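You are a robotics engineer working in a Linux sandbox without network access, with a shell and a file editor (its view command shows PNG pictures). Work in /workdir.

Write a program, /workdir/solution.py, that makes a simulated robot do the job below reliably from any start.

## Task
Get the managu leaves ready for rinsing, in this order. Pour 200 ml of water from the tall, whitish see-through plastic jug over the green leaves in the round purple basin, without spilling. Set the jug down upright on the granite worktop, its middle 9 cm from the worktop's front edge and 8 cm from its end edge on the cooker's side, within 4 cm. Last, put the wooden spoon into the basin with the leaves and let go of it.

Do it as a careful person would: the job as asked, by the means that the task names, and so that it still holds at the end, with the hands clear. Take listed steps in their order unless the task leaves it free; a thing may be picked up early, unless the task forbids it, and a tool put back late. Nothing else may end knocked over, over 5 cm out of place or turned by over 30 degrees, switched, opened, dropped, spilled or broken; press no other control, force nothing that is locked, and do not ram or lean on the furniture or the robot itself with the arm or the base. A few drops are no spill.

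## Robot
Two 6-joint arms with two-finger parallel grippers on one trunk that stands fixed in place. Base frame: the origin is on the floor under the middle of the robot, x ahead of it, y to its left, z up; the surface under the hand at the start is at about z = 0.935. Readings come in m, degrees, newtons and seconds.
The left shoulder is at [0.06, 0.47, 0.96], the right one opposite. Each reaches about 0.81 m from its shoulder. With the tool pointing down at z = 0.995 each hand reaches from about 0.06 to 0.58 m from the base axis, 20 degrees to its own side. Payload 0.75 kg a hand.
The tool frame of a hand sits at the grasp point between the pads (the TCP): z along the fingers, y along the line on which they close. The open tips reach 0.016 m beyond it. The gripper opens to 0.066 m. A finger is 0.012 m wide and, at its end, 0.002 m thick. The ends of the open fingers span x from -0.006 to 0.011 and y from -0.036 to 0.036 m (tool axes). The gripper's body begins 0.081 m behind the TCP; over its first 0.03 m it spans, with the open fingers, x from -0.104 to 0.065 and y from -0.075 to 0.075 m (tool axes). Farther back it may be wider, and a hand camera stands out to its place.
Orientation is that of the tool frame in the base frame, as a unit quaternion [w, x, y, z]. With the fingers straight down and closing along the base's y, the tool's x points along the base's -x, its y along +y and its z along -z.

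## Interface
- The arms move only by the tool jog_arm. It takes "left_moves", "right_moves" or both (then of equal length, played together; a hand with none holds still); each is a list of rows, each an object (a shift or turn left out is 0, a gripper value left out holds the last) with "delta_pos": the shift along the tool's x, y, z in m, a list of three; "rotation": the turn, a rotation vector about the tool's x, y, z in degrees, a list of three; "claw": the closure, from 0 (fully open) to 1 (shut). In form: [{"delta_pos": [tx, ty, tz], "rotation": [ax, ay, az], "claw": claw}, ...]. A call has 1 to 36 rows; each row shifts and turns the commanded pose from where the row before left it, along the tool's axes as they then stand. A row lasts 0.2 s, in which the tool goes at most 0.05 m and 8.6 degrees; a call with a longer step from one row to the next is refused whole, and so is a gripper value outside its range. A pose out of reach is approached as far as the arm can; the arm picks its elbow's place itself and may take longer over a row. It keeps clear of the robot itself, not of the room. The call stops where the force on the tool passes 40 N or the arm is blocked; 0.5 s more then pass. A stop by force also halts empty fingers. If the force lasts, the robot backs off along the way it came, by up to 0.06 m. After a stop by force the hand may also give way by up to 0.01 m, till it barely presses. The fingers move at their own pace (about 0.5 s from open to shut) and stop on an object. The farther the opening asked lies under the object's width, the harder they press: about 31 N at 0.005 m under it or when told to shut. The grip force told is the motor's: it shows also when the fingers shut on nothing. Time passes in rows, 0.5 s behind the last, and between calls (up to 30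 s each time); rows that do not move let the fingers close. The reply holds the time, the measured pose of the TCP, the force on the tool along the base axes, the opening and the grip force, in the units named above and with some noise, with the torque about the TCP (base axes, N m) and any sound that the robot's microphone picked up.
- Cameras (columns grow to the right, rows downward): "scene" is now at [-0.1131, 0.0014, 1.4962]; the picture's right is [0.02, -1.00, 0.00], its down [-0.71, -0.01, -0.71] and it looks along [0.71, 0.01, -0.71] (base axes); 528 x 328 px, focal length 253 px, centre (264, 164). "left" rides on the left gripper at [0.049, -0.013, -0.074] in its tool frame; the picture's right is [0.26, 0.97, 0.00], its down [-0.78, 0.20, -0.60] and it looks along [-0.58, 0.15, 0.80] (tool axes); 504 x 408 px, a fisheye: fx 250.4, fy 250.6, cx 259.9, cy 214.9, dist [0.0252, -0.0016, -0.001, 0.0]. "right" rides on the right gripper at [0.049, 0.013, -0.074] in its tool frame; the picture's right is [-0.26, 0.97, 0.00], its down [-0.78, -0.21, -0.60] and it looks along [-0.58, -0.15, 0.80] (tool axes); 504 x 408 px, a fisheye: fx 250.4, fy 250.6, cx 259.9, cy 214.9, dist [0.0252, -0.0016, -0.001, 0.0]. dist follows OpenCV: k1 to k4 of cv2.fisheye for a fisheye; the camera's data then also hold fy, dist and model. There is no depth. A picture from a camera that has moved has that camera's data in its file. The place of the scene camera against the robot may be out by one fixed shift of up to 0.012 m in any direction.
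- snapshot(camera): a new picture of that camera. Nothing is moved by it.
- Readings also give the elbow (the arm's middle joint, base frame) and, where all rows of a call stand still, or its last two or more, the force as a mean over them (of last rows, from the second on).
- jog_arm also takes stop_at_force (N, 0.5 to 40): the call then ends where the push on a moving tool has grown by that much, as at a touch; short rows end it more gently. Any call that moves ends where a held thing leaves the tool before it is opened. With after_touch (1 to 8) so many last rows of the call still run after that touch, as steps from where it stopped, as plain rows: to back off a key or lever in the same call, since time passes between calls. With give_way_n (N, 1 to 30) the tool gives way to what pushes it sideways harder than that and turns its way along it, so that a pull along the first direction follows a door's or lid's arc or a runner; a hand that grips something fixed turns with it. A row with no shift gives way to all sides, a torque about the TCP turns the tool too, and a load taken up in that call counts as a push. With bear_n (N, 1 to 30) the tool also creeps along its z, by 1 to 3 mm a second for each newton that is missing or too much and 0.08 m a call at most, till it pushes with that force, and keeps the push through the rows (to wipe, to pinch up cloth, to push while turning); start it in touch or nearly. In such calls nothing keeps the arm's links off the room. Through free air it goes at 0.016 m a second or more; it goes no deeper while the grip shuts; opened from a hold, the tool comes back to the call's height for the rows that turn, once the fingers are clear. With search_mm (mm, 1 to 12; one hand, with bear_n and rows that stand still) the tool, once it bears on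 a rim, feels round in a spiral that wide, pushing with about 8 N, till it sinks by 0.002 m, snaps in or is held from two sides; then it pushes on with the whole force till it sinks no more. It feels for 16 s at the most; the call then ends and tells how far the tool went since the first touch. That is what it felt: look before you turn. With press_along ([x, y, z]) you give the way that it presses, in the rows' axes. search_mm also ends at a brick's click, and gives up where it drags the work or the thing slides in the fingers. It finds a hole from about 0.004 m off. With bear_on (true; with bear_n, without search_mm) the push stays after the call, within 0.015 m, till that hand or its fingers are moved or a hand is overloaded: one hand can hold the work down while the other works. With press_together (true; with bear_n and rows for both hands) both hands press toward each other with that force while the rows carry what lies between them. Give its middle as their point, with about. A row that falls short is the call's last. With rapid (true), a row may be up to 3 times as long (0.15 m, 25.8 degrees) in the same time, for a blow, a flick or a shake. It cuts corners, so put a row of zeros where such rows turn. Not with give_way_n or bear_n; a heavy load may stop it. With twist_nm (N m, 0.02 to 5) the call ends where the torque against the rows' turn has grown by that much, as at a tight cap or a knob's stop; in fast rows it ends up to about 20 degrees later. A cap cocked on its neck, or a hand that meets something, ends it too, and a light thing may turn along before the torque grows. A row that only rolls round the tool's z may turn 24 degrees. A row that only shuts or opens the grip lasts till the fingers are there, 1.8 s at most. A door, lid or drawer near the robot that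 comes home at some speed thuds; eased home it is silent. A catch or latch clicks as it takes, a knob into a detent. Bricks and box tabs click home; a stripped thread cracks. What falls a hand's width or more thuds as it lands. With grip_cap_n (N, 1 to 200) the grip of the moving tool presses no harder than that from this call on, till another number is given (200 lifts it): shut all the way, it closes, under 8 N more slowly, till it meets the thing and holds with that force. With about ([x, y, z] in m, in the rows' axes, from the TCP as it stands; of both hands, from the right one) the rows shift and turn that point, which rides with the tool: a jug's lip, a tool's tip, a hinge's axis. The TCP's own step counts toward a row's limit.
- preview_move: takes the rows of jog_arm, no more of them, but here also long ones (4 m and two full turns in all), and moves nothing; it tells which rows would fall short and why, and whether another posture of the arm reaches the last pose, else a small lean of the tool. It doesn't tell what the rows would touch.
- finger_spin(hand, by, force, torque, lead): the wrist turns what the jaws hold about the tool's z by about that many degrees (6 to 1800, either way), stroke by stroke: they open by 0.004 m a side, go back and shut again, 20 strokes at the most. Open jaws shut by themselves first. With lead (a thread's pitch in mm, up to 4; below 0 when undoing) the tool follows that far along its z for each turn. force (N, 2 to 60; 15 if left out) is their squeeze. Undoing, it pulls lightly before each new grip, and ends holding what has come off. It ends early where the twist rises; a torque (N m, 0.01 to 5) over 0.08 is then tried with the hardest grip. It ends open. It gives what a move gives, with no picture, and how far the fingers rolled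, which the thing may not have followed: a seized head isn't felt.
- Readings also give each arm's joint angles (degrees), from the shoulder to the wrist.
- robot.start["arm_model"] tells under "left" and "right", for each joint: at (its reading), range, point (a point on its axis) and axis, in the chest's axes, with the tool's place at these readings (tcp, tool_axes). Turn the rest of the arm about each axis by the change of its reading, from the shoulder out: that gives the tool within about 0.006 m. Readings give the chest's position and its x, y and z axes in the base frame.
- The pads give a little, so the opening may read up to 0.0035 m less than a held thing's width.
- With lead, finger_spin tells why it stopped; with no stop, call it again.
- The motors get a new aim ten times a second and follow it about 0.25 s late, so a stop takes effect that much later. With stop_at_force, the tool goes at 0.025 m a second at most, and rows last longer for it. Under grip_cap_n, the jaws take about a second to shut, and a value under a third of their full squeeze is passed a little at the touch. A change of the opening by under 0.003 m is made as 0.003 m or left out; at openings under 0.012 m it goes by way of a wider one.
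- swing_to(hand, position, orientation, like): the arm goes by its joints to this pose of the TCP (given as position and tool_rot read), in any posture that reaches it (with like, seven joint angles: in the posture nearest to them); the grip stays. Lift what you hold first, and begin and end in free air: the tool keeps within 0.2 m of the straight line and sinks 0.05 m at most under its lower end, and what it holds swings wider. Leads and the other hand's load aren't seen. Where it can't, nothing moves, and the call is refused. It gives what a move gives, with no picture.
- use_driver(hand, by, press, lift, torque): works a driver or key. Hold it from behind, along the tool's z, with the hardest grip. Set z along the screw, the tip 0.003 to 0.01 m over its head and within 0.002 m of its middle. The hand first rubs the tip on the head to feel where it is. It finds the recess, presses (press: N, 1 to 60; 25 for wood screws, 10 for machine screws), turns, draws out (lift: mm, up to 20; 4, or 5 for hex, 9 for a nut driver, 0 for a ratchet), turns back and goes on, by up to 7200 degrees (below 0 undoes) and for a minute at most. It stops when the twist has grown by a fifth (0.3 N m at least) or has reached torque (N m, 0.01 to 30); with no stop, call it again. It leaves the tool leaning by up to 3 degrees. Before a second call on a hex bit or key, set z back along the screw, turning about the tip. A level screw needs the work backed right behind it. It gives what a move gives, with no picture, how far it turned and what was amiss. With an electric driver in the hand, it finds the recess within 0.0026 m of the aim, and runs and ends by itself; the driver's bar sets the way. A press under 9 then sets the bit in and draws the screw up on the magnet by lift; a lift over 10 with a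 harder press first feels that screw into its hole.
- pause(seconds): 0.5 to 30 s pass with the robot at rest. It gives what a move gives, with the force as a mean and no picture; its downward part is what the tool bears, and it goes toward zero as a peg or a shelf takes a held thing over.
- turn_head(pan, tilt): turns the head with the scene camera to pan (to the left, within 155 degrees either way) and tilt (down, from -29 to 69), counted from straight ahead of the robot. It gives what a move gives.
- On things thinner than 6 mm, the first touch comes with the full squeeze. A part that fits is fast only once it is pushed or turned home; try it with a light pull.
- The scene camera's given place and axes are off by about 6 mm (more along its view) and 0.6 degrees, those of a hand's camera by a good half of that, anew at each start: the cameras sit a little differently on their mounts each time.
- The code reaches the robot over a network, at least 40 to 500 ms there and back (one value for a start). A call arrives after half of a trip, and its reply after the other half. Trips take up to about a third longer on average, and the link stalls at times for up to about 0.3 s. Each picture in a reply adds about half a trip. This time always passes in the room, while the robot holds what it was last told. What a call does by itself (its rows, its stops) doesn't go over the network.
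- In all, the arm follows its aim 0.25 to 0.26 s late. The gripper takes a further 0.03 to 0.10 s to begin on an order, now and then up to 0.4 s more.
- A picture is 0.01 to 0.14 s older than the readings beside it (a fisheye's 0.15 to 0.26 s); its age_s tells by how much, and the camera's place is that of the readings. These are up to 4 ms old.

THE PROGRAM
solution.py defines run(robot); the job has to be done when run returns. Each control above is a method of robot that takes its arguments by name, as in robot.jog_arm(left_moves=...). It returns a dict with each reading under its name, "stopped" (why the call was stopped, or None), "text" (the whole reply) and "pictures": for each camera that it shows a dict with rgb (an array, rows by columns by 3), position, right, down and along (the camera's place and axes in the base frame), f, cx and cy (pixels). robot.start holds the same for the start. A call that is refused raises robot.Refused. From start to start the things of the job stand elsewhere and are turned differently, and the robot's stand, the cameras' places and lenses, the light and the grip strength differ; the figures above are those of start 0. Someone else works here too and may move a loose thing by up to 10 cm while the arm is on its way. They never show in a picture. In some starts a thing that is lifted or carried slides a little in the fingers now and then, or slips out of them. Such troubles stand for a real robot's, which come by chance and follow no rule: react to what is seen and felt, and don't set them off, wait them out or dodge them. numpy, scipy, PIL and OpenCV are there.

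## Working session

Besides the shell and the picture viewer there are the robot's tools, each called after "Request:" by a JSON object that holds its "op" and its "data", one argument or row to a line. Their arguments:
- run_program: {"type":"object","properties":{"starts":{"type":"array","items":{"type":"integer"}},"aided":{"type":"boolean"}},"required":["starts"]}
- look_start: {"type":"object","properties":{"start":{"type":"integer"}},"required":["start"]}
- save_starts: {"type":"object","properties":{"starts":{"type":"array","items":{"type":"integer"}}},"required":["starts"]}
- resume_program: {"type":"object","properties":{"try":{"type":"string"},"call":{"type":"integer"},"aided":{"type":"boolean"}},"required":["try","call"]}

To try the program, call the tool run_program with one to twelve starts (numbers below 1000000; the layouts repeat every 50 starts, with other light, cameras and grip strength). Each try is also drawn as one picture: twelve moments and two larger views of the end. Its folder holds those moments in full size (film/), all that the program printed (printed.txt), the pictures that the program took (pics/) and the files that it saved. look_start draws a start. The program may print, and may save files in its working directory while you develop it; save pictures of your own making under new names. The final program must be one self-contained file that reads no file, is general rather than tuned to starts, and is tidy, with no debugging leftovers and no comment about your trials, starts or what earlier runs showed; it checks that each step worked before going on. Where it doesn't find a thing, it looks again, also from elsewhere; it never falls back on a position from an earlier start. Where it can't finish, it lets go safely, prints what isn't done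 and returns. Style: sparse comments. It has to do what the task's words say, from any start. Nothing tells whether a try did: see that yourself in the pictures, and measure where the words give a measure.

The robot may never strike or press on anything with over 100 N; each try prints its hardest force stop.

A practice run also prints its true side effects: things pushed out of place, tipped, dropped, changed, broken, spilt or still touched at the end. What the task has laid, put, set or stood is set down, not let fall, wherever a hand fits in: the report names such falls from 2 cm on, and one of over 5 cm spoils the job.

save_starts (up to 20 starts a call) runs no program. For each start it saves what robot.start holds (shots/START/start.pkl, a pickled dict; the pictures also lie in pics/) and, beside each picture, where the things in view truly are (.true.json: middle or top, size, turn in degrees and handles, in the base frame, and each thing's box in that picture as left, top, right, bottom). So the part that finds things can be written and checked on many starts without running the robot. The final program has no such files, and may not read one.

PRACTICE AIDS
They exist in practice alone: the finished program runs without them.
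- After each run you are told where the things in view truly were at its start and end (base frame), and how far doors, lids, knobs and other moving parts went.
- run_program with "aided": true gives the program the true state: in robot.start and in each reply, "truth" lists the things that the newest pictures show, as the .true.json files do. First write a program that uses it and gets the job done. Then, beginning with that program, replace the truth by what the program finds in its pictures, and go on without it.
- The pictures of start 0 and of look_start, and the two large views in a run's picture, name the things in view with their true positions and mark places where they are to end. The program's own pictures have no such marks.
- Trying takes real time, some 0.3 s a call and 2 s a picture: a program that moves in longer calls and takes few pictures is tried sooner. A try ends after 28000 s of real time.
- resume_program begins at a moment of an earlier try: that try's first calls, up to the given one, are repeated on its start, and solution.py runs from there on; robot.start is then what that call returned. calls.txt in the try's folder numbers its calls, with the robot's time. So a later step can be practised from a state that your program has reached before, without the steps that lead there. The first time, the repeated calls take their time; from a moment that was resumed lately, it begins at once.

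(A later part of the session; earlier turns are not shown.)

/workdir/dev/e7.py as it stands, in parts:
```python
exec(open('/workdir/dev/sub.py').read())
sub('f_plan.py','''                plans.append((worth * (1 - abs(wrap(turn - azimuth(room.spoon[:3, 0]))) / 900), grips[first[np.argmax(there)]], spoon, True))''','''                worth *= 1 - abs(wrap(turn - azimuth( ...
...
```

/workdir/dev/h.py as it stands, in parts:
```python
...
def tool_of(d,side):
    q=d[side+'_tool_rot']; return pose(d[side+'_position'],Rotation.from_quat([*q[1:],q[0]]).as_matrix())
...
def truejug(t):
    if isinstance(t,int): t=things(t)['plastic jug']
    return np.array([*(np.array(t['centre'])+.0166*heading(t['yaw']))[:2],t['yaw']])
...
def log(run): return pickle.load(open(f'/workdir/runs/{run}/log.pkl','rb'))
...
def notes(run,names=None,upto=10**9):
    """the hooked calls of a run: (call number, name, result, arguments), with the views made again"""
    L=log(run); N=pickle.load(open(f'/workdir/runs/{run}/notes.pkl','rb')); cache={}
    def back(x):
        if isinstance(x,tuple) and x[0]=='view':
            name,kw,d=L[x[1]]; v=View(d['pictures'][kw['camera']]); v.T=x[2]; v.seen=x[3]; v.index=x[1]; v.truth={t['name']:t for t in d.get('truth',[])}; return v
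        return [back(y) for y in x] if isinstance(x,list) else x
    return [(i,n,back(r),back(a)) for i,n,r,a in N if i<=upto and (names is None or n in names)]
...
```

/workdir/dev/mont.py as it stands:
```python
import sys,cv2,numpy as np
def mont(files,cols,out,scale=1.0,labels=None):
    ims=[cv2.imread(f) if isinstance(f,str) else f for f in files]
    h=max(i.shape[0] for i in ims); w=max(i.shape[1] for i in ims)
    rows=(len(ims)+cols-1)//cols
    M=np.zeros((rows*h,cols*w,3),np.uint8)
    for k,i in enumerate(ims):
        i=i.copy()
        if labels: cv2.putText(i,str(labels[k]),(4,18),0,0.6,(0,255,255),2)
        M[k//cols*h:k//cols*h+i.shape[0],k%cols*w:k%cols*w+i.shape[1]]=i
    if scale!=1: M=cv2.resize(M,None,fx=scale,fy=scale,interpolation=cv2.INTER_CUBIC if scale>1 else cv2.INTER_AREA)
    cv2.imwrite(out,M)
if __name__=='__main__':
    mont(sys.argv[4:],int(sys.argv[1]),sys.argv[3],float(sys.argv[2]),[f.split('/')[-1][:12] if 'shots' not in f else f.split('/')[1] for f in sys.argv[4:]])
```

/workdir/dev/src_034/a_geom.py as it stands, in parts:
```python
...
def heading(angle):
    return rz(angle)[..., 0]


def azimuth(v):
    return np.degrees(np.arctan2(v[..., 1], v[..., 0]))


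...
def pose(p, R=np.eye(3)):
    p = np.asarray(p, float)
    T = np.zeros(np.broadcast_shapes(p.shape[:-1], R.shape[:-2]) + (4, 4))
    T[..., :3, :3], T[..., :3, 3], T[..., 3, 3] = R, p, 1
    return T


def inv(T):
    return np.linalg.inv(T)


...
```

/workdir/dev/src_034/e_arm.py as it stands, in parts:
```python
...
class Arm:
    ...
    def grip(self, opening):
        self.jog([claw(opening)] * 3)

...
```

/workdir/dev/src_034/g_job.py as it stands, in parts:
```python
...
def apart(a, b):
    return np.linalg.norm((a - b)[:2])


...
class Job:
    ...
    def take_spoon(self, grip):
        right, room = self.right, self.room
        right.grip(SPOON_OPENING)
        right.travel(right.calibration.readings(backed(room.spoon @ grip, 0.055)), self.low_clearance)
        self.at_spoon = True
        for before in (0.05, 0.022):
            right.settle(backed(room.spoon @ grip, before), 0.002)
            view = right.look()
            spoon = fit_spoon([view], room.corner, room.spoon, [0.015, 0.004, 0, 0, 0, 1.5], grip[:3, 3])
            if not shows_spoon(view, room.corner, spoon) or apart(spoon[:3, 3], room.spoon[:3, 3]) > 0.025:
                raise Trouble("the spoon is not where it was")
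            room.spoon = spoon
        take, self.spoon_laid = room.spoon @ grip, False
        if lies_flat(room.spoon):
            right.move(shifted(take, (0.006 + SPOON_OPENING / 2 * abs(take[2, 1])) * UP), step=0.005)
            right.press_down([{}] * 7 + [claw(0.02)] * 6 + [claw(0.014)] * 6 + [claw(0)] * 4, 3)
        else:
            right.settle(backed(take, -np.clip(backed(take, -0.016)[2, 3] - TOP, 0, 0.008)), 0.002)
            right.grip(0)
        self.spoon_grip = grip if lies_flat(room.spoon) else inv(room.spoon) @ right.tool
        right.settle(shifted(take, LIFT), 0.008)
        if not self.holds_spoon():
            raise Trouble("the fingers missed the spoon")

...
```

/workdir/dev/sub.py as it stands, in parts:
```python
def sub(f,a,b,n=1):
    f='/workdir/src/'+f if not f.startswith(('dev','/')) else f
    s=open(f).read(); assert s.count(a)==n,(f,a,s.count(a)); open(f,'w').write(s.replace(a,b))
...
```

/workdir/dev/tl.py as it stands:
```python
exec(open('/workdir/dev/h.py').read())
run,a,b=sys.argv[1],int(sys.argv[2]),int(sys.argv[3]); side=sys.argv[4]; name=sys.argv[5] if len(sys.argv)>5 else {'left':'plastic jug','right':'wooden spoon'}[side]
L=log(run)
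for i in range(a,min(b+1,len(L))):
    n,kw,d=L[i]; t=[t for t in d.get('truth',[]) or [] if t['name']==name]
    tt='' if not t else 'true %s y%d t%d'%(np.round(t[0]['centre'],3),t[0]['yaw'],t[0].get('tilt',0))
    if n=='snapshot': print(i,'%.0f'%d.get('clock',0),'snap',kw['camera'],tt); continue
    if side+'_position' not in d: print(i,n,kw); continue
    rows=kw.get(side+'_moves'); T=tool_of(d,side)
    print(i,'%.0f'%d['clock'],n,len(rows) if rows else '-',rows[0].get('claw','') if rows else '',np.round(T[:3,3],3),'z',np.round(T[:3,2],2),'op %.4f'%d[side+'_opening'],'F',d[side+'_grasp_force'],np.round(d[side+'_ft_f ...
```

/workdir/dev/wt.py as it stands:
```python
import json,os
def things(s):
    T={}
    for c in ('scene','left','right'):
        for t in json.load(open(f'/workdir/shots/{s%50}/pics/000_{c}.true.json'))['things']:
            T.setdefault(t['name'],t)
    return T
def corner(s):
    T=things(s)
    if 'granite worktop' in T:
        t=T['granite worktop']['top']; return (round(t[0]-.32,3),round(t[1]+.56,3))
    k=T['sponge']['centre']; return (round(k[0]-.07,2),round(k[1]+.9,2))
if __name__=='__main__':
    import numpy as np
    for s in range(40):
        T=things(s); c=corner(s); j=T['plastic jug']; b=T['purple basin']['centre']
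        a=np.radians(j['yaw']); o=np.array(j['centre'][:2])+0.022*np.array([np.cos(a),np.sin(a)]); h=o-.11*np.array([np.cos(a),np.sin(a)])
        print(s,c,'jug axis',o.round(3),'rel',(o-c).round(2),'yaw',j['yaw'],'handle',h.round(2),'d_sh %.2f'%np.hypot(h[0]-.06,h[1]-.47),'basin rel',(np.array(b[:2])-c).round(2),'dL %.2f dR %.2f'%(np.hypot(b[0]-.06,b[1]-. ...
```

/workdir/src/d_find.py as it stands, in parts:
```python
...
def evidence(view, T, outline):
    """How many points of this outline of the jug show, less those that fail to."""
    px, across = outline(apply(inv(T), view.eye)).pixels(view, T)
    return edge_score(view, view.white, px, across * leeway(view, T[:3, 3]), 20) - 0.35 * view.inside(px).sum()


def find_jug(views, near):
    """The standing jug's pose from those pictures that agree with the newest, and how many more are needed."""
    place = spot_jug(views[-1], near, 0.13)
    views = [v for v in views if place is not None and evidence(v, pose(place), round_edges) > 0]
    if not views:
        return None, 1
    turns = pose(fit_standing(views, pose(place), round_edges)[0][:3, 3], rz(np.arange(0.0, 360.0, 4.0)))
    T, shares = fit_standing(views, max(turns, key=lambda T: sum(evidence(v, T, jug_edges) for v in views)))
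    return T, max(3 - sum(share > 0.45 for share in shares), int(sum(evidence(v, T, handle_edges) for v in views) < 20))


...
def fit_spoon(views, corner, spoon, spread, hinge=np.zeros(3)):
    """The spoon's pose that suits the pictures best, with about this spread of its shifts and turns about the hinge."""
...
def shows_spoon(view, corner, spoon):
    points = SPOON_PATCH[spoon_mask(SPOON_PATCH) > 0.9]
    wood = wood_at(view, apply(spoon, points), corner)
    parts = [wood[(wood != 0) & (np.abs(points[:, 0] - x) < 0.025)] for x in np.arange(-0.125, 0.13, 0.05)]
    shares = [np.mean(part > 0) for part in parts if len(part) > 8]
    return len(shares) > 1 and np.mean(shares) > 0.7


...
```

View /tmp/m.png

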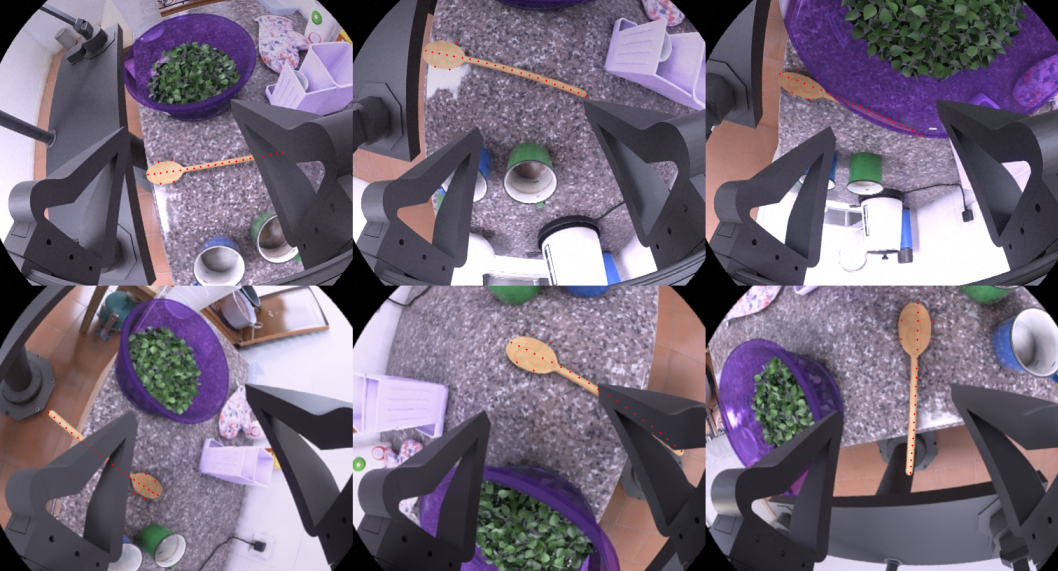

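```bash
cd /workdir; cat > /tmp/a.py <<'E'
exec(open('/workdir/dev/h.py').read())
N=notes('034_start37',['find_jug'],82)
ims=[]
for i,n,r,a in N:
    t=a[0][-1].truth.get('plastic jug')
    print(i,None if r[0] is None else (r[0][:3,3],round(azimuth(r[0][:3,0]))),r[1],[v.index for v in a[0]],a[1],t and truejug(t))
i,n,r,a=[x for x in N if 50<x[0]<76][-1]
for v in a[0][:6]:
    im=v.rgb[...,::-1].copy(); cv2.putText(im,str(v.index),(5,25),0,.8,(0,0,255),2)
    ims.append(im)
    if r[0] is not None: print(v.index,round(evidence(v,r[0],round_edges)),round(evidence(v,r[0],handle_edges)),end=' | ')
while len(ims)%3: ims.append(ims[0]*0)
cv2.imwrite('/tmp/m.png',cv2.resize(np.vstack([np.hstack(ims[k:k+3]) for k in range(0,len(ims),3)]),None,fx=.7,fy=.7,interpolation=cv2.INTER_AREA))
E
python3 /tmp/a.py; echo; python3 dev/tl.py 034_start29 222 237 right "wooden spoon" | cut -c1-170
```

```text
24 (array([0.5401, 0.2726, 0.9396]), 96) 0 [14, 16, 18, 20, 22, 24] [0.525 0.275 0.935] [ 0.543   0.2715 97.    ]
63 (array([0.4456, 0.2465, 0.9382]), 162) 1 [59, 61, 63] [0.4424 0.249  0.935 ] [  0.4491   0.2459 163.    ]
65 (array([0.4457, 0.2466, 0.9381]), 162) 1 [59, 61, 63, 65] [0.4456 0.2465 0.9382] [  0.4491   0.2459 163.    ]
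67 (array([0.4458, 0.2465, 0.938 ]), 162) 1 [59, 61, 63, 65, 67] [0.4457 0.2466 0.9381] [  0.4491   0.2459 163.    ]
69 (array([0.4458, 0.2464, 0.938 ]), 162) 1 [59, 61, 63, 65, 67, 69] [0.4458 0.2465 0.938 ] [  0.4491   0.2459 163.    ]
71 (array([0.4457, 0.2463, 0.938 ]), 162) 1 [59, 61, 63, 65, 67, 69, 71] [0.4458 0.2464 0.938 ] [  0.4491   0.2459 163.    ]
73 (array([0.4456, 0.2461, 0.938 ]), 162) 1 [59, 61, 63, 65, 67, 69, 71, 73] [0.4457 0.2463 0.938 ] [  0.4491   0.2459 163.    ]
80 (array([0.4458, 0.2459, 0.9381]), 162) 0 [76, 78, 80] [0.4456 0.2461 0.938 ] [  0.4491   0.2459 163.    ]
59 45 0 | 61 49 0 | 63 50 3 | 65 61 4 | 67 61 1 | 69 62 0 | 
222 0 snap right true [ 0.508 -0.22   0.943] y-15 t13
223 404 jog_arm 9  [ 0.489 -0.224  0.957] z [ 0.65 -0.02 -0.76] op 0.0321 F 0.0 [-13.  -9.  -1.]   true [ 0.508 -0.22   0.943] y-15 t13
224 410 jog_arm 23  [ 0.494 -0.222  0.952] z [ 0.67 -0.   -0.74] op 0.0106 F 23.7 [-2.  0.  8.]   true [ 0.509 -0.217  0.943] y-17 t13
225 412 jog_arm 5  [ 0.487 -0.226  0.953] z [ 0.63 -0.02 -0.77] op 0.0106 F 23.8 [ 1. -1. -7.]   true [ 0.502 -0.221  0.943] y-16 t15
226 413 jog_arm 5  [ 0.488 -0.225  0.964] z [ 0.64 -0.03 -0.77] op 0.0106 F 24.0 [ -0.  -2. -11.]   true [ 0.503 -0.221  0.954] y-17 t15
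227 0 snap scene true [ 0.503 -0.221  0.954] y-17 t15
228 420 jog_arm 25  [ 0.421 -0.048  1.098] z [ 0.3   0.21 -0.93] op 0.0106 F 24.0 [-20. -24. -17.]   true [ 0.431 -0.038  1.083] y36 t33
229 422 jog_arm 6  [ 0.426 -0.046  1.08 ] z [ 0.26  0.19 -0.94] op 0.0106 F 24.3 [4. 6. 8.]   true [ 0.434 -0.037  1.064] y36 t33
230 423 jog_arm 1  [ 0.426 -0.046  1.07 ] z [ 0.26  0.19 -0.95] op 0.0106 F 24.1 [6. 8. 8.]   true [ 0.435 -0.036  1.054] y36 t34
231 424 jog_arm 1  [ 0.425 -0.047  1.069] z [ 0.25  0.18 -0.95] op 0.0106 F 23.9 [-17. -21. -14.]   true [ 0.434 -0.038  1.054] y36 t34
232 0 snap scene true [ 0.434 -0.038  1.054] y36 t34
233 426 jog_arm 8  [ 0.429 -0.044  1.055] z [ 0.26  0.19 -0.95] op 0.0106 F 24.0 [15. 18. 11.]   true [ 0.437 -0.034  1.039] y36 t37
234 428 jog_arm 3 0.6060606060606061 [ 0.428 -0.044  1.055] z [ 0.26  0.19 -0.95] op 0.0258 F 0.1 [-13. -14.  -9.]   true [ 0.444 -0.032  1.035] y35 t25
235 431 jog_arm 9  [ 0.415 -0.052  1.086] z [ 0.24  0.17 -0.96] op 0.0258 F 0.1 [ -2.  -3. -11.]   true [ 0.445 -0.031  1.034] y35 t25
236 432 jog_arm 5  [ 0.414 -0.053  1.102] z [ 0.26  0.19 -0.95] op 0.0258 F 0.0 [ -2.  -2. -11.]   true [ 0.445 -0.031  1.034] y34 t25
237 436 jog_arm 16  [ 0.302 -0.477  1.16 ] z [ 0.02  0.05 -1.  ] op 0.0258 F 0.0 [12. -0.  9.]   true [ 0.445 -0.03   1.033] y34 t25
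```

View /tmp/m.png

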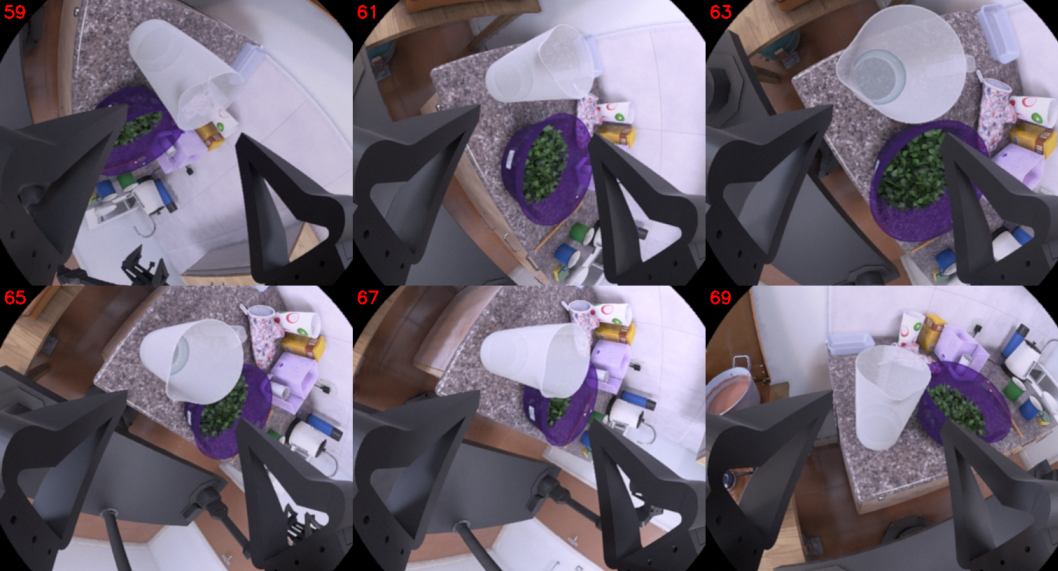

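```bash
cd /workdir; cat > /tmp/a.py <<'E'
exec(open('/workdir/dev/h.py').read())
import os
out=[]
for run in sorted(glob.glob('runs/03[1-4]_*')+glob.glob('runs/02[89]_*')):
    run=os.path.basename(run); L=log(run)
    g=[i for i,(n,kw,d) in enumerate(L) if n=='jog_arm' and 'bear_n' in kw]
    if not g: continue
    g=g[-1]; snaps=[i for i in range(g) if L[i][0]=='snapshot'][-2:]
    T0=tool_of(L[snaps[0]-1][2],'right'); T1=tool_of(L[g][2],'right')
    t=[t for t in L[snaps[0]][2]['truth'] if t['name']=='wooden spoon'][0]
    shift=(T1[:3,3]-T0[:3,3]-0.05*T0[:3,2])@heading(t['yaw']); lean=np.degrees(np.arcsin(T0[:3,2]@heading(t['yaw'])))
    e={t['name']:t for t in [x for x in L if x[0]=='snapshot'][-1][2]['truth']}
    s=e['wooden spoon']; d=(np.array(e['purple basin']['centre'])-s['centre'])@heading(s['yaw'])
    out.append((shift*1e3,d*1e3,lean)); del L
o=np.array(out); print(o[np.argsort(o[:,0])].round().astype(int).tolist()); print(np.polyfit(o[:,0],o[:,1],1),np.corrcoef(o[:,0],o[:,1])[0,1],o[:,1].std(),(o[:,1]-o[:,0]).std())
E
python3 /tmp/a.py
```

```text
[[-10, 27, 10], [-9, 38, 22], [-8, 38, 21], [-8, 31, 39], [-7, 39, 51], [-6, 31, 12], [-5, 34, 19], [-4, 41, 22], [-3, 39, 30], [-3, 36, 3], [-3, 38, 13], [-2, 33, 8], [-1, 45, 0], [-1, 33, -3], [-1, 49, 10], [0, 32, 10], [2, 35, 37], [3, 39, 7], [3, 33, 9], [3, 50, 22], [5, 36, 28], [5, 51, 9], [9, 55, 20], [9, 55, 22], [10, 50, 10], [10, 59, 49], [11, 52, 40], [12, 57, 41], [14, 57, 41], [14, 35, 18], [15, 50, 30], [15, 52, 7], [16, 60, 40], [20, 54, 41], [35, 76, 40]]
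[ 0.9119 40.4241] 0.8171534290452147 10.91820277871569 6.3521625422699834
```

```bash
cd /workdir; python3 - <<'E'
exec(open('dev/sub.py').read())
sub('g_job.py','''            spoon = fit_spoon([view], room.corner, room.spoon, [0.015, 0.004, 0, 0, 0, 1.5], grip[:3, 3])
            if not shows_spoon(view, room.corner, spoon) or apart(spoon[:3, 3], room.spoon[:3, 3]) > 0.025:
''','''            seen = fit_spoon([view], room.corner, room.spoon, [0.015, 0.004, 0, 0, 0, 1.5], grip[:3, 3])
            # From so near, the spoon's place is uncertain along its length.
            spoon = seen @ pose(np.clip((inv(seen) @ room.spoon)[0, 3], -0.015, 0.015) * heading(0))
            if not shows_spoon(view, room.corner, seen) or apart(spoon[:3, 3], room.spoon[:3, 3]) > 0.025:
''')
E
cat src/a_geom.py src/b_calib.py
```

```text
"""Pour 200 ml of water over the leaves, set the jug down, put the spoon into the basin."""
import itertools

import cv2
import numpy as np
from scipy.ndimage import gaussian_filter1d, map_coordinates
from scipy.spatial import cKDTree
from scipy.spatial.transform import Rotation

TOP = 0.935
UP = np.array([0.0, 0.0, 1.0])


class Trouble(Exception):
    """A step that did not work."""


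# ---------------------------------------------------------------- geometry

def unit(v):
    v = np.asarray(v, float)
    return v / np.maximum(np.linalg.norm(v, axis=-1, keepdims=True), 1e-12)


def rot(vec):
    return Rotation.from_rotvec(np.array(vec, float), degrees=True).as_matrix()


def rotvec(R):
    return Rotation.from_matrix(R).as_rotvec(degrees=True)


def about(axis, angle):
    a = np.radians(angle)
    i, j = (axis + 1) % 3, (axis + 2) % 3
    R = np.zeros(np.shape(a) + (3, 3))
    R[..., axis, axis] = 1
    R[..., i, i] = R[..., j, j] = np.cos(a)
    R[..., j, i] = np.sin(a)
    R[..., i, j] = -np.sin(a)
    return R


def rx(angle):
    return about(0, angle)


def ry(angle):
    return about(1, angle)


def rz(angle):
    return about(2, angle)


def heading(angle):
    return rz(angle)[..., 0]


def azimuth(v):
    return np.degrees(np.arctan2(v[..., 1], v[..., 0]))


def wrap(angle):
    return (angle + 180.0) % 360.0 - 180.0


def frame(z, x):
    """Axes with this z, and their x as near as may be to this x."""
    z = unit(z)
    x = unit(x - z * np.sum(z * x, -1, keepdims=True))
    return np.stack([x, np.cross(z, x), np.broadcast_to(z, x.shape)], -1)


def pose(p, R=np.eye(3)):
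    p = np.asarray(p, float)
    T = np.zeros(np.broadcast_shapes(p.shape[:-1], R.shape[:-2]) + (4, 4))
    T[..., :3, :3], T[..., :3, 3], T[..., 3, 3] = R, p, 1
    return T


def inv(T):
    return np.linalg.inv(T)


def apply(T, points):
    return points @ np.swapaxes(T[..., :3, :3], -1, -2) + (T[..., None, :3, 3] if np.ndim(points) > 1 else T[..., :3, 3])


def shifted(T, by):
    return pose(by) @ T


def nudged(T, x):
    """T shifted by x[:3] and turned about its origin by x[3:], in base axes."""
    return pose(T[:3, 3] + x[:3], rot(x[3:6]) @ T[:3, :3])


def between(A, B, step=0.02, turn=4.0):
    """Poses on the straight way from A to B, A left out."""
    v = rotvec(B[:3, :3] @ A[:3, :3].T)
    d = B[:3, 3] - A[:3, 3]
    n = int(max(np.linalg.norm(d) / step, np.linalg.norm(v) / turn)) + 1
    t = np.arange(1, n + 1)[:, None] / n
    return pose(A[:3, 3] + t * d, rot(t * v) @ A[:3, :3])


def tilt_of(T):
    return np.degrees(np.arccos(np.clip(T[2, 2], -1, 1)))


def ring(radius, z, angles):
    return heading(angles) * np.reshape(radius, (-1, 1)) + UP * np.reshape(z, (-1, 1))


def grid(*axes):
    return np.array(list(itertools.product(*axes)), float)


# ---------------------------------------------------------------- arm kinematics

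LOW = np.array([-175.0, -75, 22, -175, 8, -175])
HIGH = np.array([175.0, 70, 160, 175, 126, 175])
ELBOW_OFFSET, UPPER_ARM, FOREARM, HAND_LENGTH, STRETCH = 0.0596, 0.3, 0.3, 0.1997, 0.604
SIGN = {"left": -1, "right": 1}


def shoulder(side):
    return np.array([0.06, -0.47 * SIGN[side], 0.96])


def links(side, q):
    """Tool pose, elbow and wrist for joint angles q."""
    s = SIGN[side]
    base = rz(s * q[..., 0])
    elbow = shoulder(side) + base @ ry(q[..., 1]) @ [ELBOW_OFFSET, 0, UPPER_ARM]
    fore = base @ ry(q[..., 1] + q[..., 2])
    wrist = elbow + FOREARM * fore[..., 2]
    R = fore @ rz(s * q[..., 3]) @ ry(q[..., 4]) @ rz(s * q[..., 5])
    return pose(wrist + HAND_LENGTH * R[..., 2], R), elbow, wrist


def forward(side, q):
    return links(side, q)[0]


def inverse(side, T):
    """Joint angles with the elbow up and the wrist bent forward; NaN if well out of reach."""
    s = SIGN[side]
    w = T[..., :3, 3] - HAND_LENGTH * T[..., :3, 2] - shoulder(side)
    far, upper = np.linalg.norm(w, axis=-1), np.hypot(ELBOW_OFFSET, UPPER_ARM)
    d = np.where((far > 0.05) & (far < STRETCH + 0.03), np.minimum(far, STRETCH), np.nan)
    bend = np.degrees(np.arccos((d * d - upper ** 2 - FOREARM ** 2) / (2 * upper * FOREARM)))
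    lean = np.degrees(np.arccos(w[..., 2] / far) - np.arccos((d * d + upper ** 2 - FOREARM ** 2) / (2 * upper * d)))
    lift = lean - np.degrees(np.arctan2(ELBOW_OFFSET, UPPER_ARM))
    M = np.swapaxes(rz(azimuth(w)) @ ry(lean + bend), -1, -2) @ T[..., :3, :3]
    return np.stack([s * azimuth(w), lift, lean + bend - lift, s * azimuth(M[..., 2]),
                     np.degrees(np.arccos(np.clip(M[..., 2, 2], -1, 1))),
                     s * np.degrees(np.arctan2(M[..., 2, 1], -M[..., 2, 0]))], -1)


def joint_margin(q):
    """Degrees left to the joints' ends, to a stretched elbow, to a straight wrist and to a wrist over the shoulder."""
    rolls = (HIGH - np.abs(q))[..., 3::2] * np.sin(np.radians(np.minimum(q[..., 4:5], 90)))
    lift, fore = np.radians(q[..., 1:2]), np.radians(q[..., 1:2] + q[..., 2:3])
    reach = ELBOW_OFFSET * np.cos(lift) + UPPER_ARM * np.sin(lift) + FOREARM * np.sin(fore)
    room = np.concatenate([q - LOW, HIGH - q, rolls, 400 * (reach - 0.035)], -1)
    return np.nan_to_num(room.min(-1), nan=-99.0)


# ---------------------------------------------------------------- pictures

class View:
    """A picture with its camera; T is the best known pose of the camera."""

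    def __init__(self, data):
        self.rgb = np.ascontiguousarray(data["rgb"])
        self.told = pose(data["position"], frame(data["along"], np.array(data["right"], float)))
        self.T = self.told
        self.focal = np.array([data["f"], data.get("fy", data["f"])], float)
        self.centre = np.array([data["cx"], data["cy"]], float) - 0.5
        self.dist = data["dist"] if data.get("model") == "fisheye" else None
        self.soft = cv2.GaussianBlur(self.rgb.astype(np.float32), (0, 0), 0.7)
        self.white = self.soft.min(-1)
        log = np.log(self.soft + 8)
        self.tint = 600 * (log[..., 1] - log[..., 0])
        self.purple = log @ np.float32([50, -100, 50])
        orange = log @ np.float32([100, 0, -100])
        orange -= np.median(orange[np.abs(orange) < 30])
        self.wood = np.clip(np.minimum(30 - np.abs(orange - 54), -self.tint / 6) / 12, -1, 1)
        self.seen = np.pad(np.ones(np.array(self.white.shape) - 6, np.uint8), 3)
        if self.dist is not None:
            rows, columns = np.indices(self.seen.shape)
            self.seen[np.hypot(columns - self.centre[0], rows - self.centre[1]) > 1.1 * self.focal[0]] = 0

    @property
    def eye(self):
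        return self.T[:3, 3]

    def stretch(self, angle):
        a, k = angle * angle, self.dist
        return 1 + a * (k[0] + a * (k[1] + a * (k[2] + a * k[3])))

    def project(self, points):
        X = (points - self.eye) @ self.T[:3, :3]
        if self.dist is None:
            return X[..., :2] / np.maximum(X[..., 2:], 1e-3) * self.focal + self.centre
        angle = np.arctan2(np.hypot(X[..., :1], X[..., 1:2]), X[..., 2:])
        return unit(X[..., :2]) * angle * self.stretch(angle) * self.focal + self.centre

    def rays(self, pixels):
        """Directions in the camera's own axes."""
        xy = (pixels - self.centre) / self.focal
        if self.dist is None:
            return unit(np.concatenate([xy, np.ones_like(xy[..., :1])], -1))
        angle = bent = np.linalg.norm(xy, axis=-1, keepdims=True)
        for _ in range(5):
            angle = bent / self.stretch(angle)
        return np.concatenate([unit(xy) * np.sin(angle), np.cos(angle)], -1)

    def hide(self, solids):
        """Leave out of the picture what lies behind these sets of points."""
        for points in solids:
            lines = np.linspace(0, 1, 5)[:, None, None, None] * (points[:, None] - points) + points
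            hull = cv2.convexHull(np.round(self.project(lines.reshape(-1, 3))).astype(np.int32))
            cv2.fillConvexPoly(self.seen, hull, 0)
            cv2.polylines(self.seen, [hull], True, 0, 12)

    def inside(self, pixels):
        column, row = np.moveaxis(np.clip(np.nan_to_num(pixels), 0, np.array(self.seen.shape[::-1]) - 1).astype(int), -1, 0)
        return self.seen[row, column] > 0

    def sample(self, image, pixels):
        if image.ndim == 3:
            return np.stack([self.sample(image[..., k], pixels) for k in range(image.shape[2])], -1)
        return map_coordinates(image, [pixels[..., 1], pixels[..., 0]], order=1, mode="nearest")

    def plan(self, xs, ys, z=TOP):
        """The picture laid onto a level plane, rows along x, and where that is seen."""
        X, Y = np.meshgrid(xs, ys, indexing="ij")
        px = self.project(np.dstack([X, Y, np.full_like(X, z)])).astype(np.float32)
        return cv2.remap(self.rgb, px[..., 0], px[..., 1], cv2.INTER_CUBIC), self.inside(px)


# ---------------------------------------------------------------- calibration on the granite's speckles

def speckles(view):
    """Features of the worktop: their places in plan, their rays and their descriptors."""
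    step = 0.001
    xs = np.arange(-0.35, 0.4, step) + view.eye[0]
    ys = np.arange(-0.4, 0.4, step) + view.eye[1]
    flat, seen = view.plan(xs, ys)
    far = np.hypot(xs[:, None] - view.eye[0], ys - view.eye[1])
    colour = cv2.blur(flat, (15, 15)).astype(float) + 1
    plain = (colour.min(-1) > 0.68 * colour.max(-1)) & (far < 2.6 * (view.eye[2] - TOP))
    mask = cv2.erode((seen & plain).astype(np.uint8), np.ones((7, 7), np.uint8))
    keys, descriptors = cv2.SIFT_create(1500, contrastThreshold=0.025).detectAndCompute(flat[..., 1].copy(), mask)
    small = [i for i, k in enumerate(keys) if k.size < 12]
    if len(small) < 12:
        return None
    places = np.array([[xs[0] + keys[i].pt[1] * step, ys[0] + keys[i].pt[0] * step, TOP] for i in small])
    return places[:, :2], unit((places - view.eye) @ view.T[:3, :3]), descriptors[small]


def common_rays(a, b):
    if a is None or b is None:
        return None
    pairs = np.array([[m.queryIdx, m.trainIdx] for m, n in cv2.BFMatcher().knnMatch(a[2], b[2], k=2)
                      if m.distance < 0.8 * n.distance], int).reshape(-1, 2)
    pairs = pairs[np.linalg.norm(a[0][pairs[:, 0]] - b[0][pairs[:, 1]], axis=1) < 0.09]
    if len(pairs) < 15:
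        return None
    _, good = cv2.findHomography(a[0][pairs[:, 0]], b[0][pairs[:, 1]], cv2.RANSAC, 0.0012)
    if good is None or good.sum() < 15:
        return None
    pairs = pairs[good.ravel() > 0]
    pairs = pairs[np.argsort(a[0][pairs[:, 0]].sum(1))][::1 + len(pairs) // 40]
    return a[1][pairs[:, 0]], b[1][pairs[:, 1]]


class Calibration:
    """Joint offsets, a shift and the camera's seat, fitted so that the hand's pictures of the worktop agree."""

    SPREAD = np.array([1.0, 0.5, 0.5, 3.5, 3.5, 4.0] + [0.004] * 3 + [0.004] * 3 + [0.4] * 3)
    PLAY = np.array([0.0015] * 3 + [0.3] * 3)

    def __init__(self, side, home, camera):
        self.side = side
        self.home = inverse(side, home)
        self.mount = inv(home) @ camera
        self.x, self.expected = np.zeros(15), np.zeros(15)
        self.views, self.joints, self.features, self.play, self.matches = [], [], [], [], []

    def shift(self, x):
        return x[6:9] + (forward(self.side, self.home) - forward(self.side, self.home + x[:6]))[:3, 3]

    def tool(self, q, x=None):
        """The true tool pose at the readings q."""
        x = self.x if x is None else x
        return shifted(forward(self.side, q + x[:6]), self.shift(x))

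    def readings(self, T):
        """The joint readings at which the tool truly is at T."""
        return inverse(self.side, shifted(T, -self.shift(self.x))) - self.x[:6]

    def seat(self, x=None):
        return nudged(self.mount, (self.x if x is None else x)[9:])

    def cameras(self, x):
        T = self.tool(np.array(self.joints), x[:15]) @ self.seat(x[:15])
        play = x[15:].reshape(-1, 6)
        return pose(T[:, :3, 3] + play[:, :3], rot(play[:, 3:]) @ T[:, :3, :3])

    def place(self, view):
        view.T = self.tool(inverse(self.side, view.told @ inv(self.mount))) @ self.seat()
        return view

    def align(self, seen, known):
        """Turn and shift the whole arm, which the worktop cannot tell, so that a place is seen where it is known to be."""
        pivot = self.tool(self.home)[:3, 3]
        turn = wrap(azimuth(known - pivot) - azimuth(seen - pivot))
        change = np.zeros(15)
        change[0], change[6:8] = SIGN[self.side] * turn, (known - pivot - rz(turn) @ (seen - pivot))[:2]
        self.x, self.expected = self.x + change, self.expected + change

    def add(self, view):
        """Take a picture into the fit; tells whether it shares speckles with an earlier one."""
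        self.place(view)
        features = speckles(view)
        found = [(i, len(self.views), common_rays(other, features)) for i, other in enumerate(self.features)]
        found = sorted((m for m in found if m[2] is not None), key=lambda m: -len(m[2][0]))[:5]
        self.views.append(view)
        self.joints.append(inverse(self.side, view.told @ inv(self.mount)))
        self.features.append(features)
        self.play.append(np.zeros(6))
        self.matches += found
        if found:
            self.solve()
        return bool(found)

    def solve(self):
        first, second = (np.concatenate([[m[k]] * len(m[2][0]) for m in self.matches]) for k in (0, 1))
        rays_a, rays_b = (np.concatenate([m[2][k] for m in self.matches]) for k in (0, 1))
        spread = np.concatenate([self.SPREAD] + [self.PLAY] * len(self.views))

        def misfit(u):
            T = self.cameras(u * spread)
            d = np.einsum("nij,nj->ni", T[first, :3, :3], rays_a)
            spot = T[first, :3, 3] + d * (TOP - T[first, 2:3, 3]) / d[:, 2:]
            return (unit(spot - T[second, :3, 3]) - np.einsum("nij,nj->ni", T[second, :3, :3], rays_b)) / 0.002

        u = np.concatenate([self.x] + self.play) / spread
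        prior = np.concatenate([self.expected, np.zeros(6 * len(self.views))]) / spread
        for tolerance in (30, 8, 3, 1.5, 1.5):
            r = misfit(u)
            weight = np.repeat(1 / (1 + (r ** 2).sum(1) / tolerance ** 2), 3)
            J = np.array([(misfit(u + 1e-3 * e) - r).ravel() / 1e-3 for e in np.eye(len(u))])
            u = u - np.linalg.solve((J * weight) @ J.T + np.eye(len(u)), (J * weight) @ r.ravel() + u - prior)
        x = u * spread
        self.x, self.play = x[:15], list(x[15:].reshape(-1, 6))
        for view, T in zip(self.views, self.cameras(x)):
            view.T = T
```

```bash
cd /workdir; cat src/c_jug.py; dev/build.sh
```

```text
# ---------------------------------------------------------------- fitting shapes to edges

class Edges:
    """Points on a model's edges with their tangents and the way to the darker side."""

    def __init__(self, points, tangents, outward, keep=slice(None)):
        self.points, self.tangents, self.outward = (a[keep] for a in np.broadcast_arrays(points, tangents, outward))

    def __add__(self, other):
        return Edges(*(np.concatenate([getattr(self, k), getattr(other, k)]) for k in ("points", "tangents", "outward")))

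    def pixels(self, view, T):
        px = view.project(apply(T, self.points))
        along = unit(view.project(apply(T, self.points + 1e-3 * self.tangents)) - px)
        across = along[..., ::-1] * [1, -1]
        out = view.project(apply(T, self.points + 1e-3 * self.outward)) - px
        return px, across * np.sign(np.sum(across * out, -1, keepdims=True))


def edge_score(view, image, px, across, cap):
    """How well a picture falls off across these edge points, each counting for 1 at most."""
    fall = view.sample(image, px - 1.5 * across) - view.sample(image, px + 1.5 * across)
    return (np.tanh(fall / cap) * view.inside(px)).sum(-1)


def find_edges(view, image, px, across, reach):
    """Offsets to the three steepest falls near each edge point, and their heights; in a colour image any change counts."""
    steps = np.arange(-reach - 2, reach + 2.01, 0.5)
    along = across[:, None, ::-1] * [1, -1]
    line = px[:, None] + steps[:, None] * across[:, None]
    profile = np.mean([view.sample(image, line + a * along) for a in (-1.2, 0, 1.2)], 0)
    fall = -gaussian_filter1d(profile, 1.2, axis=1, order=1, mode="nearest") * 6
    if image.ndim == 3:
        fall = np.sqrt(np.mean(fall ** 2, -1))
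    before, peak, after = fall[:, 1:-3], fall[:, 2:-2], fall[:, 3:-1]
    offsets = steps[2:-2] + 0.5 * np.clip(0.5 * (before - after) / np.minimum(before - 2 * peak + after, -1e-6), -1, 1)
    heights = np.maximum(peak, 0) * (peak >= before) * (peak > after) * view.inside(px)[:, None]
    best = np.argsort(-heights)[:, :3]
    return np.take_along_axis(offsets, best, 1), np.take_along_axis(heights, best, 1)


def agree(J, offsets, strength, prior, reach, starts):
    """The change that puts most points, which move by J, on one of their edges, and their distances from these."""
    u = np.random.default_rng(0).normal(size=(starts, len(J)))
    u *= np.linspace(0, 0.5 * reach, starts)[:, None] / np.maximum((u @ J).std(1, keepdims=True), 0.3 * reach)
    for tolerance in np.maximum(reach * np.array([0.4, 0.25, 0.15, 0.1, 0]), 0.6):
        near = 1 / (1 + ((offsets - (u @ J)[..., None]) / tolerance) ** 2)
        weight = strength * near
        weight *= (weight == weight.max(-1, keepdims=True)) / 0.7 ** 2
        normal = (J * weight.sum(-1)[:, None]) @ J.T + np.eye(len(J))
        u = np.linalg.solve(normal, ((weight * offsets).sum(-1) @ J.T + prior)[..., None])[..., 0]
    misses = np.abs(offsets - (u @ J)[..., None])
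    best = np.argmax((strength / (1 + (misses / 0.7) ** 2)).max(-1).sum(1) - 0.5 * ((u - prior) ** 2).sum(1))
    return u[best], misses[best]


def fit_edges(model, x, spread, reaches, starts=1):
    """Fit x so that the edges of model(x) lie on the pictures' edges.

    model(x) lists (view, image, full contrast, edges, function of x that gives the edges' places).
    Returns x and, for each entry, the share of its points in sight that found their edge."""
    prior = x = np.array(x, float)
    for reach in reaches:
        J, offsets, strength, counts = [], [], [], []
        for view, image, contrast, edges, places in model(x):
            px, across = edges.pixels(view, np.eye(4))
            found, heights = find_edges(view, image, px, across, reach)
            J.append([((view.project(places(x + 1e-3 * e)) - px) * across).sum(1) / 1e-3 for e in np.diag(spread)])
            offsets.append(found)
            strength.append(np.clip(heights / contrast - 0.2, 0, 1) * np.sqrt(heights / (heights[:, :1] + 1e-9)))
            counts.append(max(view.inside(px).sum(), 0.7 * len(px), 12))
        change, misses = agree(np.hstack(J), np.vstack(offsets), np.vstack(strength), (prior - x) / spread, reach, starts)
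        x = x + change * spread
    hits = np.any((misses < 1.2) & (np.vstack(strength) > 0.2), 1)
    hits = np.split(hits, np.cumsum([len(found) for found in offsets])[:-1])
    return x, [h.sum() / count for h, count in zip(hits, counts)]


def rigid(view, image, contrast, outline, placing, x):
    """An entry for fit_edges: the outline of a thing at the pose placing(x)."""
    T = placing(x)
    edges = outline(apply(inv(T), view.eye))
    now = Edges(apply(T, edges.points), edges.tangents @ T[:3, :3].T, edges.outward @ T[:3, :3].T)
    return view, image, contrast, now, lambda y: apply(placing(y), edges.points)


# ---------------------------------------------------------------- the jug: origin under its axis, x toward the spout

JUG_HEIGHT, JUG_FOOT, JUG_FLARE, JUG_WALL, JUG_FLOOR = 0.210, 0.0521, 0.0455, 0.002, 0.003
SPOUT, SPOUT_WIDTH, SPOUT_ROOT, SHORE_DROP = 0.0155, 17.7, 0.188, 0.0105
LIP = np.array([0.0772, 0.0, JUG_HEIGHT])
JUG_MIDDLE = np.array([-0.012, 0.0, 0.0])
HANDLE = np.array([[-0.1005, 0.05], [-0.1018, 0.11], [-0.103, 0.165], [-0.099, 0.179], [-0.087, 0.186], [-0.066, 0.186]])
HANDLE_HALF = np.array([0.0045, 0.0105])


def jug_radius(z):
    return JUG_FOOT + JUG_FLARE * z


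def rim_points(angles):
    return ring(jug_radius(JUG_HEIGHT) + SPOUT * np.exp(-(wrap(angles) / SPOUT_WIDTH) ** 2), JUG_HEIGHT, angles)


def body_edges(eye, spout=True):
    """The jug's outline as seen from eye, in the jug's frame."""
    def facing(angles):
        return heading(angles) @ eye - jug_radius(eye[2])

    a = np.arange(-180.0, 180.0, 5.0)
    rim = rim_points(a) if spout else ring(jug_radius(JUG_HEIGHT), JUG_HEIGHT, a)
    tangents = unit(np.roll(rim, -1, 0) - np.roll(rim, 1, 0))
    edges = Edges(rim, tangents, heading(a), (facing(a) < 0) == (eye[2] > JUG_HEIGHT))
    a = np.arange(0.0, 360.0, 8.0)
    edges += Edges(ring(JUG_FOOT - 0.0012, 0.002, a), heading(a + 90), heading(a), facing(a) > 0.03)
    reach = np.hypot(*eye[:2])
    if reach > jug_radius(eye[2]) + 0.01:
        for side in (-1, 1):
            angle = azimuth(eye) + side * np.degrees(np.arccos(jug_radius(eye[2]) / reach))
            z = np.arange(0.012, 0.16 if spout and abs(wrap(angle)) < 35 else 0.2, 0.008)
            edges += Edges(ring(jug_radius(z), z, angle), UP + JUG_FLARE * heading(angle), heading(angle))
    return edges


def off_body(eye, points, gap=0.004):
    """Whether the lines of sight through these points miss the jug's body."""
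    line = eye + np.linspace(0.3, 2.0, 70)[:, None, None] * (points - eye)
    within = (line[..., 2] > -gap) & (line[..., 2] < JUG_HEIGHT + gap)
    return ~np.any(within & (np.hypot(line[..., 0], line[..., 1]) < jug_radius(line[..., 2]) + gap), 0)


def handle_line(count):
    length = np.concatenate([[0], np.cumsum(np.linalg.norm(np.diff(HANDLE, axis=0), axis=1))])
    s = np.linspace(0, length[-1], count)
    return np.stack([np.interp(s, length, HANDLE[:, 0]), 0 * s, np.interp(s, length, HANDLE[:, 1])], -1)


def handle_edges(eye):
    line = handle_line(24)
    tangents = unit(np.gradient(line, axis=0))
    thin, wide = np.cross(tangents, [0, 1, 0]), np.array([0.0, 1.0, 0.0])
    across = unit(np.cross(tangents, line - eye))
    corner = thin * HANDLE_HALF[0] * np.tanh(3 * (across * thin).sum(1, keepdims=True))
    corner += wide * HANDLE_HALF[1] * np.tanh(3 * across[:, 1:2])
    left, right = (Edges(line + s * corner, tangents, s * across, off_body(eye, line + s * corner)) for s in (1, -1))
    return left + right


def jug_edges(eye):
    return body_edges(eye) + handle_edges(eye)


def round_edges(eye):
    return body_edges(eye, spout=False)


def standing(x):
    return pose([x[0], x[1], TOP], rz(x[2]))


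def water_volume(T, level):
    """Millilitres in the jug at pose T when the surface is at that height."""
    dz = 0.0005
    z = np.arange(JUG_FLOOR + dz / 2, JUG_HEIGHT, dz)
    r = jug_radius(z) - JUG_WALL
    u = np.clip((T[2, 3] + z * T[2, 2] - level) / (r * max(np.hypot(T[2, 0], T[2, 1]), 1e-3)), -1, 1)
    return 1e6 * dz * np.sum(r * r * (np.arccos(u) - u * np.sqrt(1 - u * u)))


def water_level(T, volume):
    levels = T[2, 3] + np.linspace(-0.06, 0.14, 101)
    volumes = np.array([water_volume(T, level) for level in levels])
    return np.interp(volume, volumes + 1e-6 * np.arange(len(levels)), levels)


def fit_standing(views, T, outline=jug_edges):
    """Place and turn of the jug on the worktop, and the share of its outline that was seen."""
    def placing(y):
        return nudged(standing(y), [0, 0, y[3], y[4], y[5], 0])

    def model(y):
        return [rigid(v, v.white, 30, outline, placing, y) for v in views]

    spread = np.array([0.02, 0.02, 10, 0.001, 0.2, 0.2])
    x, shares = fit_edges(model, [*T[:2, 3], azimuth(T[:3, 0]), 0, 0, 0], spread, (6, 4, 3, 2))
    return placing(x), shares


def refit_standing(view, T):
    """The standing jug's pose in one picture if it is about at T, and the share of its outline that shows."""
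    def placing(y):
        return nudged(T, [*y, 0, 0, 0])

    def model(y):
        return [rigid(view, view.soft, 25, body_edges, placing, y)]

    x, shares = fit_edges(model, np.zeros(3), np.array([0.02, 0.02, 0.002]), (8, 4, 2), 32)
    return placing(x), shares[0]


def fit_held(view, T):
    """The pose of the jug in the air, from its outline, and the share of that which was seen."""
    def placing(y):
        return T @ pose(UP * 0.15) @ nudged(np.eye(4), y) @ pose(-UP * 0.15)

    def model(y):
        return [rigid(view, view.soft, 25, body_edges, placing, y)]

    x, shares = fit_edges(model, np.zeros(6), np.repeat([0.004, 1.5], 3), (8, 5, 3, 2), 32)
    return placing(x), shares[0]


def find_held(view, T):
    """The pose at which the jug hangs by its handle, and its share of the outline; a pose near T is favoured."""
    near, share = fit_held(view, T)
    if share > 0.7:
        return near, share
    hinge = pose([-0.106, 0, 0.16])
    slides = grid(range(-8, 9, 4), [0], range(-24, 9, 4), range(-6, 13, 3), range(-21, 22, 3))
    jugs = T @ hinge @ pose(slides[:, :3] / 1000, rz(slides[:, 4]) @ ry(slides[:, 3])) @ inv(hinge)
    px, across = body_edges(apply(inv(T), view.eye)).pixels(view, jugs)
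    score = edge_score(view, view.white, px, across * leeway(view, T[:3, 3]), 20)
    return max([(near, share + 0.07)] + [fit_held(view, jugs[k]) for k in np.argsort(-score)[:36:6]], key=lambda fit: fit[1])


def capacity(T):
    """The millilitres that the jug keeps at this pose; the water leaves it at the root of the spout."""
    root = ring(jug_radius(SPOUT_ROOT) - JUG_WALL, SPOUT_ROOT, np.arange(-30, 31, 5.0))
    return water_volume(T, apply(T, root)[:, 2].min())


def tilt_to_keep(volume):
    tilts = np.arange(88.0, 40.0, -1.5)
    return np.interp(volume, [capacity(pose(np.zeros(3), ry(tilt))) for tilt in tilts], tilts)


def shoreline(T, level):
    """Where the water's surface meets the floor and the wall of the tilted jug, in its frame: left, right, chord."""
    up, depth = T[2, :3], level - T[2, 3]
    slope = np.hypot(*up[:2])
    tip = (depth + (JUG_FOOT - JUG_WALL) * slope) / max(up[2] - JUG_FLARE * slope, 1e-3)
    z = JUG_FLOOR + (np.clip(tip, 0.02, 0.15) - JUG_FLOOR) * np.sin(np.linspace(0, 1.5, 28))
    r = jug_radius(z) - JUG_WALL
    half = np.degrees(np.arccos(np.clip((up[2] * z - depth) / (r * slope), -0.995, 0.9995)))
    left, right = (ring(r, z, azimuth(-up) + side * half) for side in (1, -1))
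    return left, right, np.linspace(left[0], right[0], 16)


def shore_points(T, level):
    return np.concatenate([line[2:-1] for line in shoreline(T, level)])


def water_edges(T, level):
    tangents = unit(np.concatenate([np.gradient(line, axis=0)[2:-1] for line in shoreline(T, level)])) @ T[:3, :3].T
    points = apply(T, shore_points(T, level))
    across = np.cross(tangents, UP)
    return Edges(points, tangents, across * np.sign(np.sum(across * (points - points.mean(0)), 1, keepdims=True)))


def read_water(view, T, volumes):
    """The tilted jug's pose and the millilitres in it, from a picture into its mouth, and how much of both showed."""
    levels = [water_level(T, volume) - SHORE_DROP * T[2, 2] for volume in volumes]
    level = max(levels, key=lambda h: edge_score(view, view.tint, *water_edges(T, h).pixels(view, np.eye(4)), 25))

    def placing(y):
        return T @ pose(LIP * [0, 0, 1]) @ nudged(np.eye(4), y) @ pose(-LIP * [0, 0, 1])

    def plumbed(y):
        return pose(apply(placing(y), UP * 0.1), rot([*y[6:8], 0]) @ placing(y)[:3, :3]) @ pose(-UP * 0.1)

    def shore(y):
        return apply(placing(y), shore_points(plumbed(y), y[8]))

    def model(y):
        return [rigid(view, view.soft, 25, body_edges, placing, y),
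                (view, view.tint, 10, water_edges(placing(y), y[8]), shore)]

    spread = np.array([0.005] * 3 + [2.0] * 3 + [0.5] * 2 + [0.01])
    x, shares = fit_edges(model, [0] * 8 + [level], spread, (5, 3, 2, 2), 32)
    return placing(x), water_volume(plumbed(x), x[8] + SHORE_DROP * T[2, 2]), min(shares)
1947 solution.py
```

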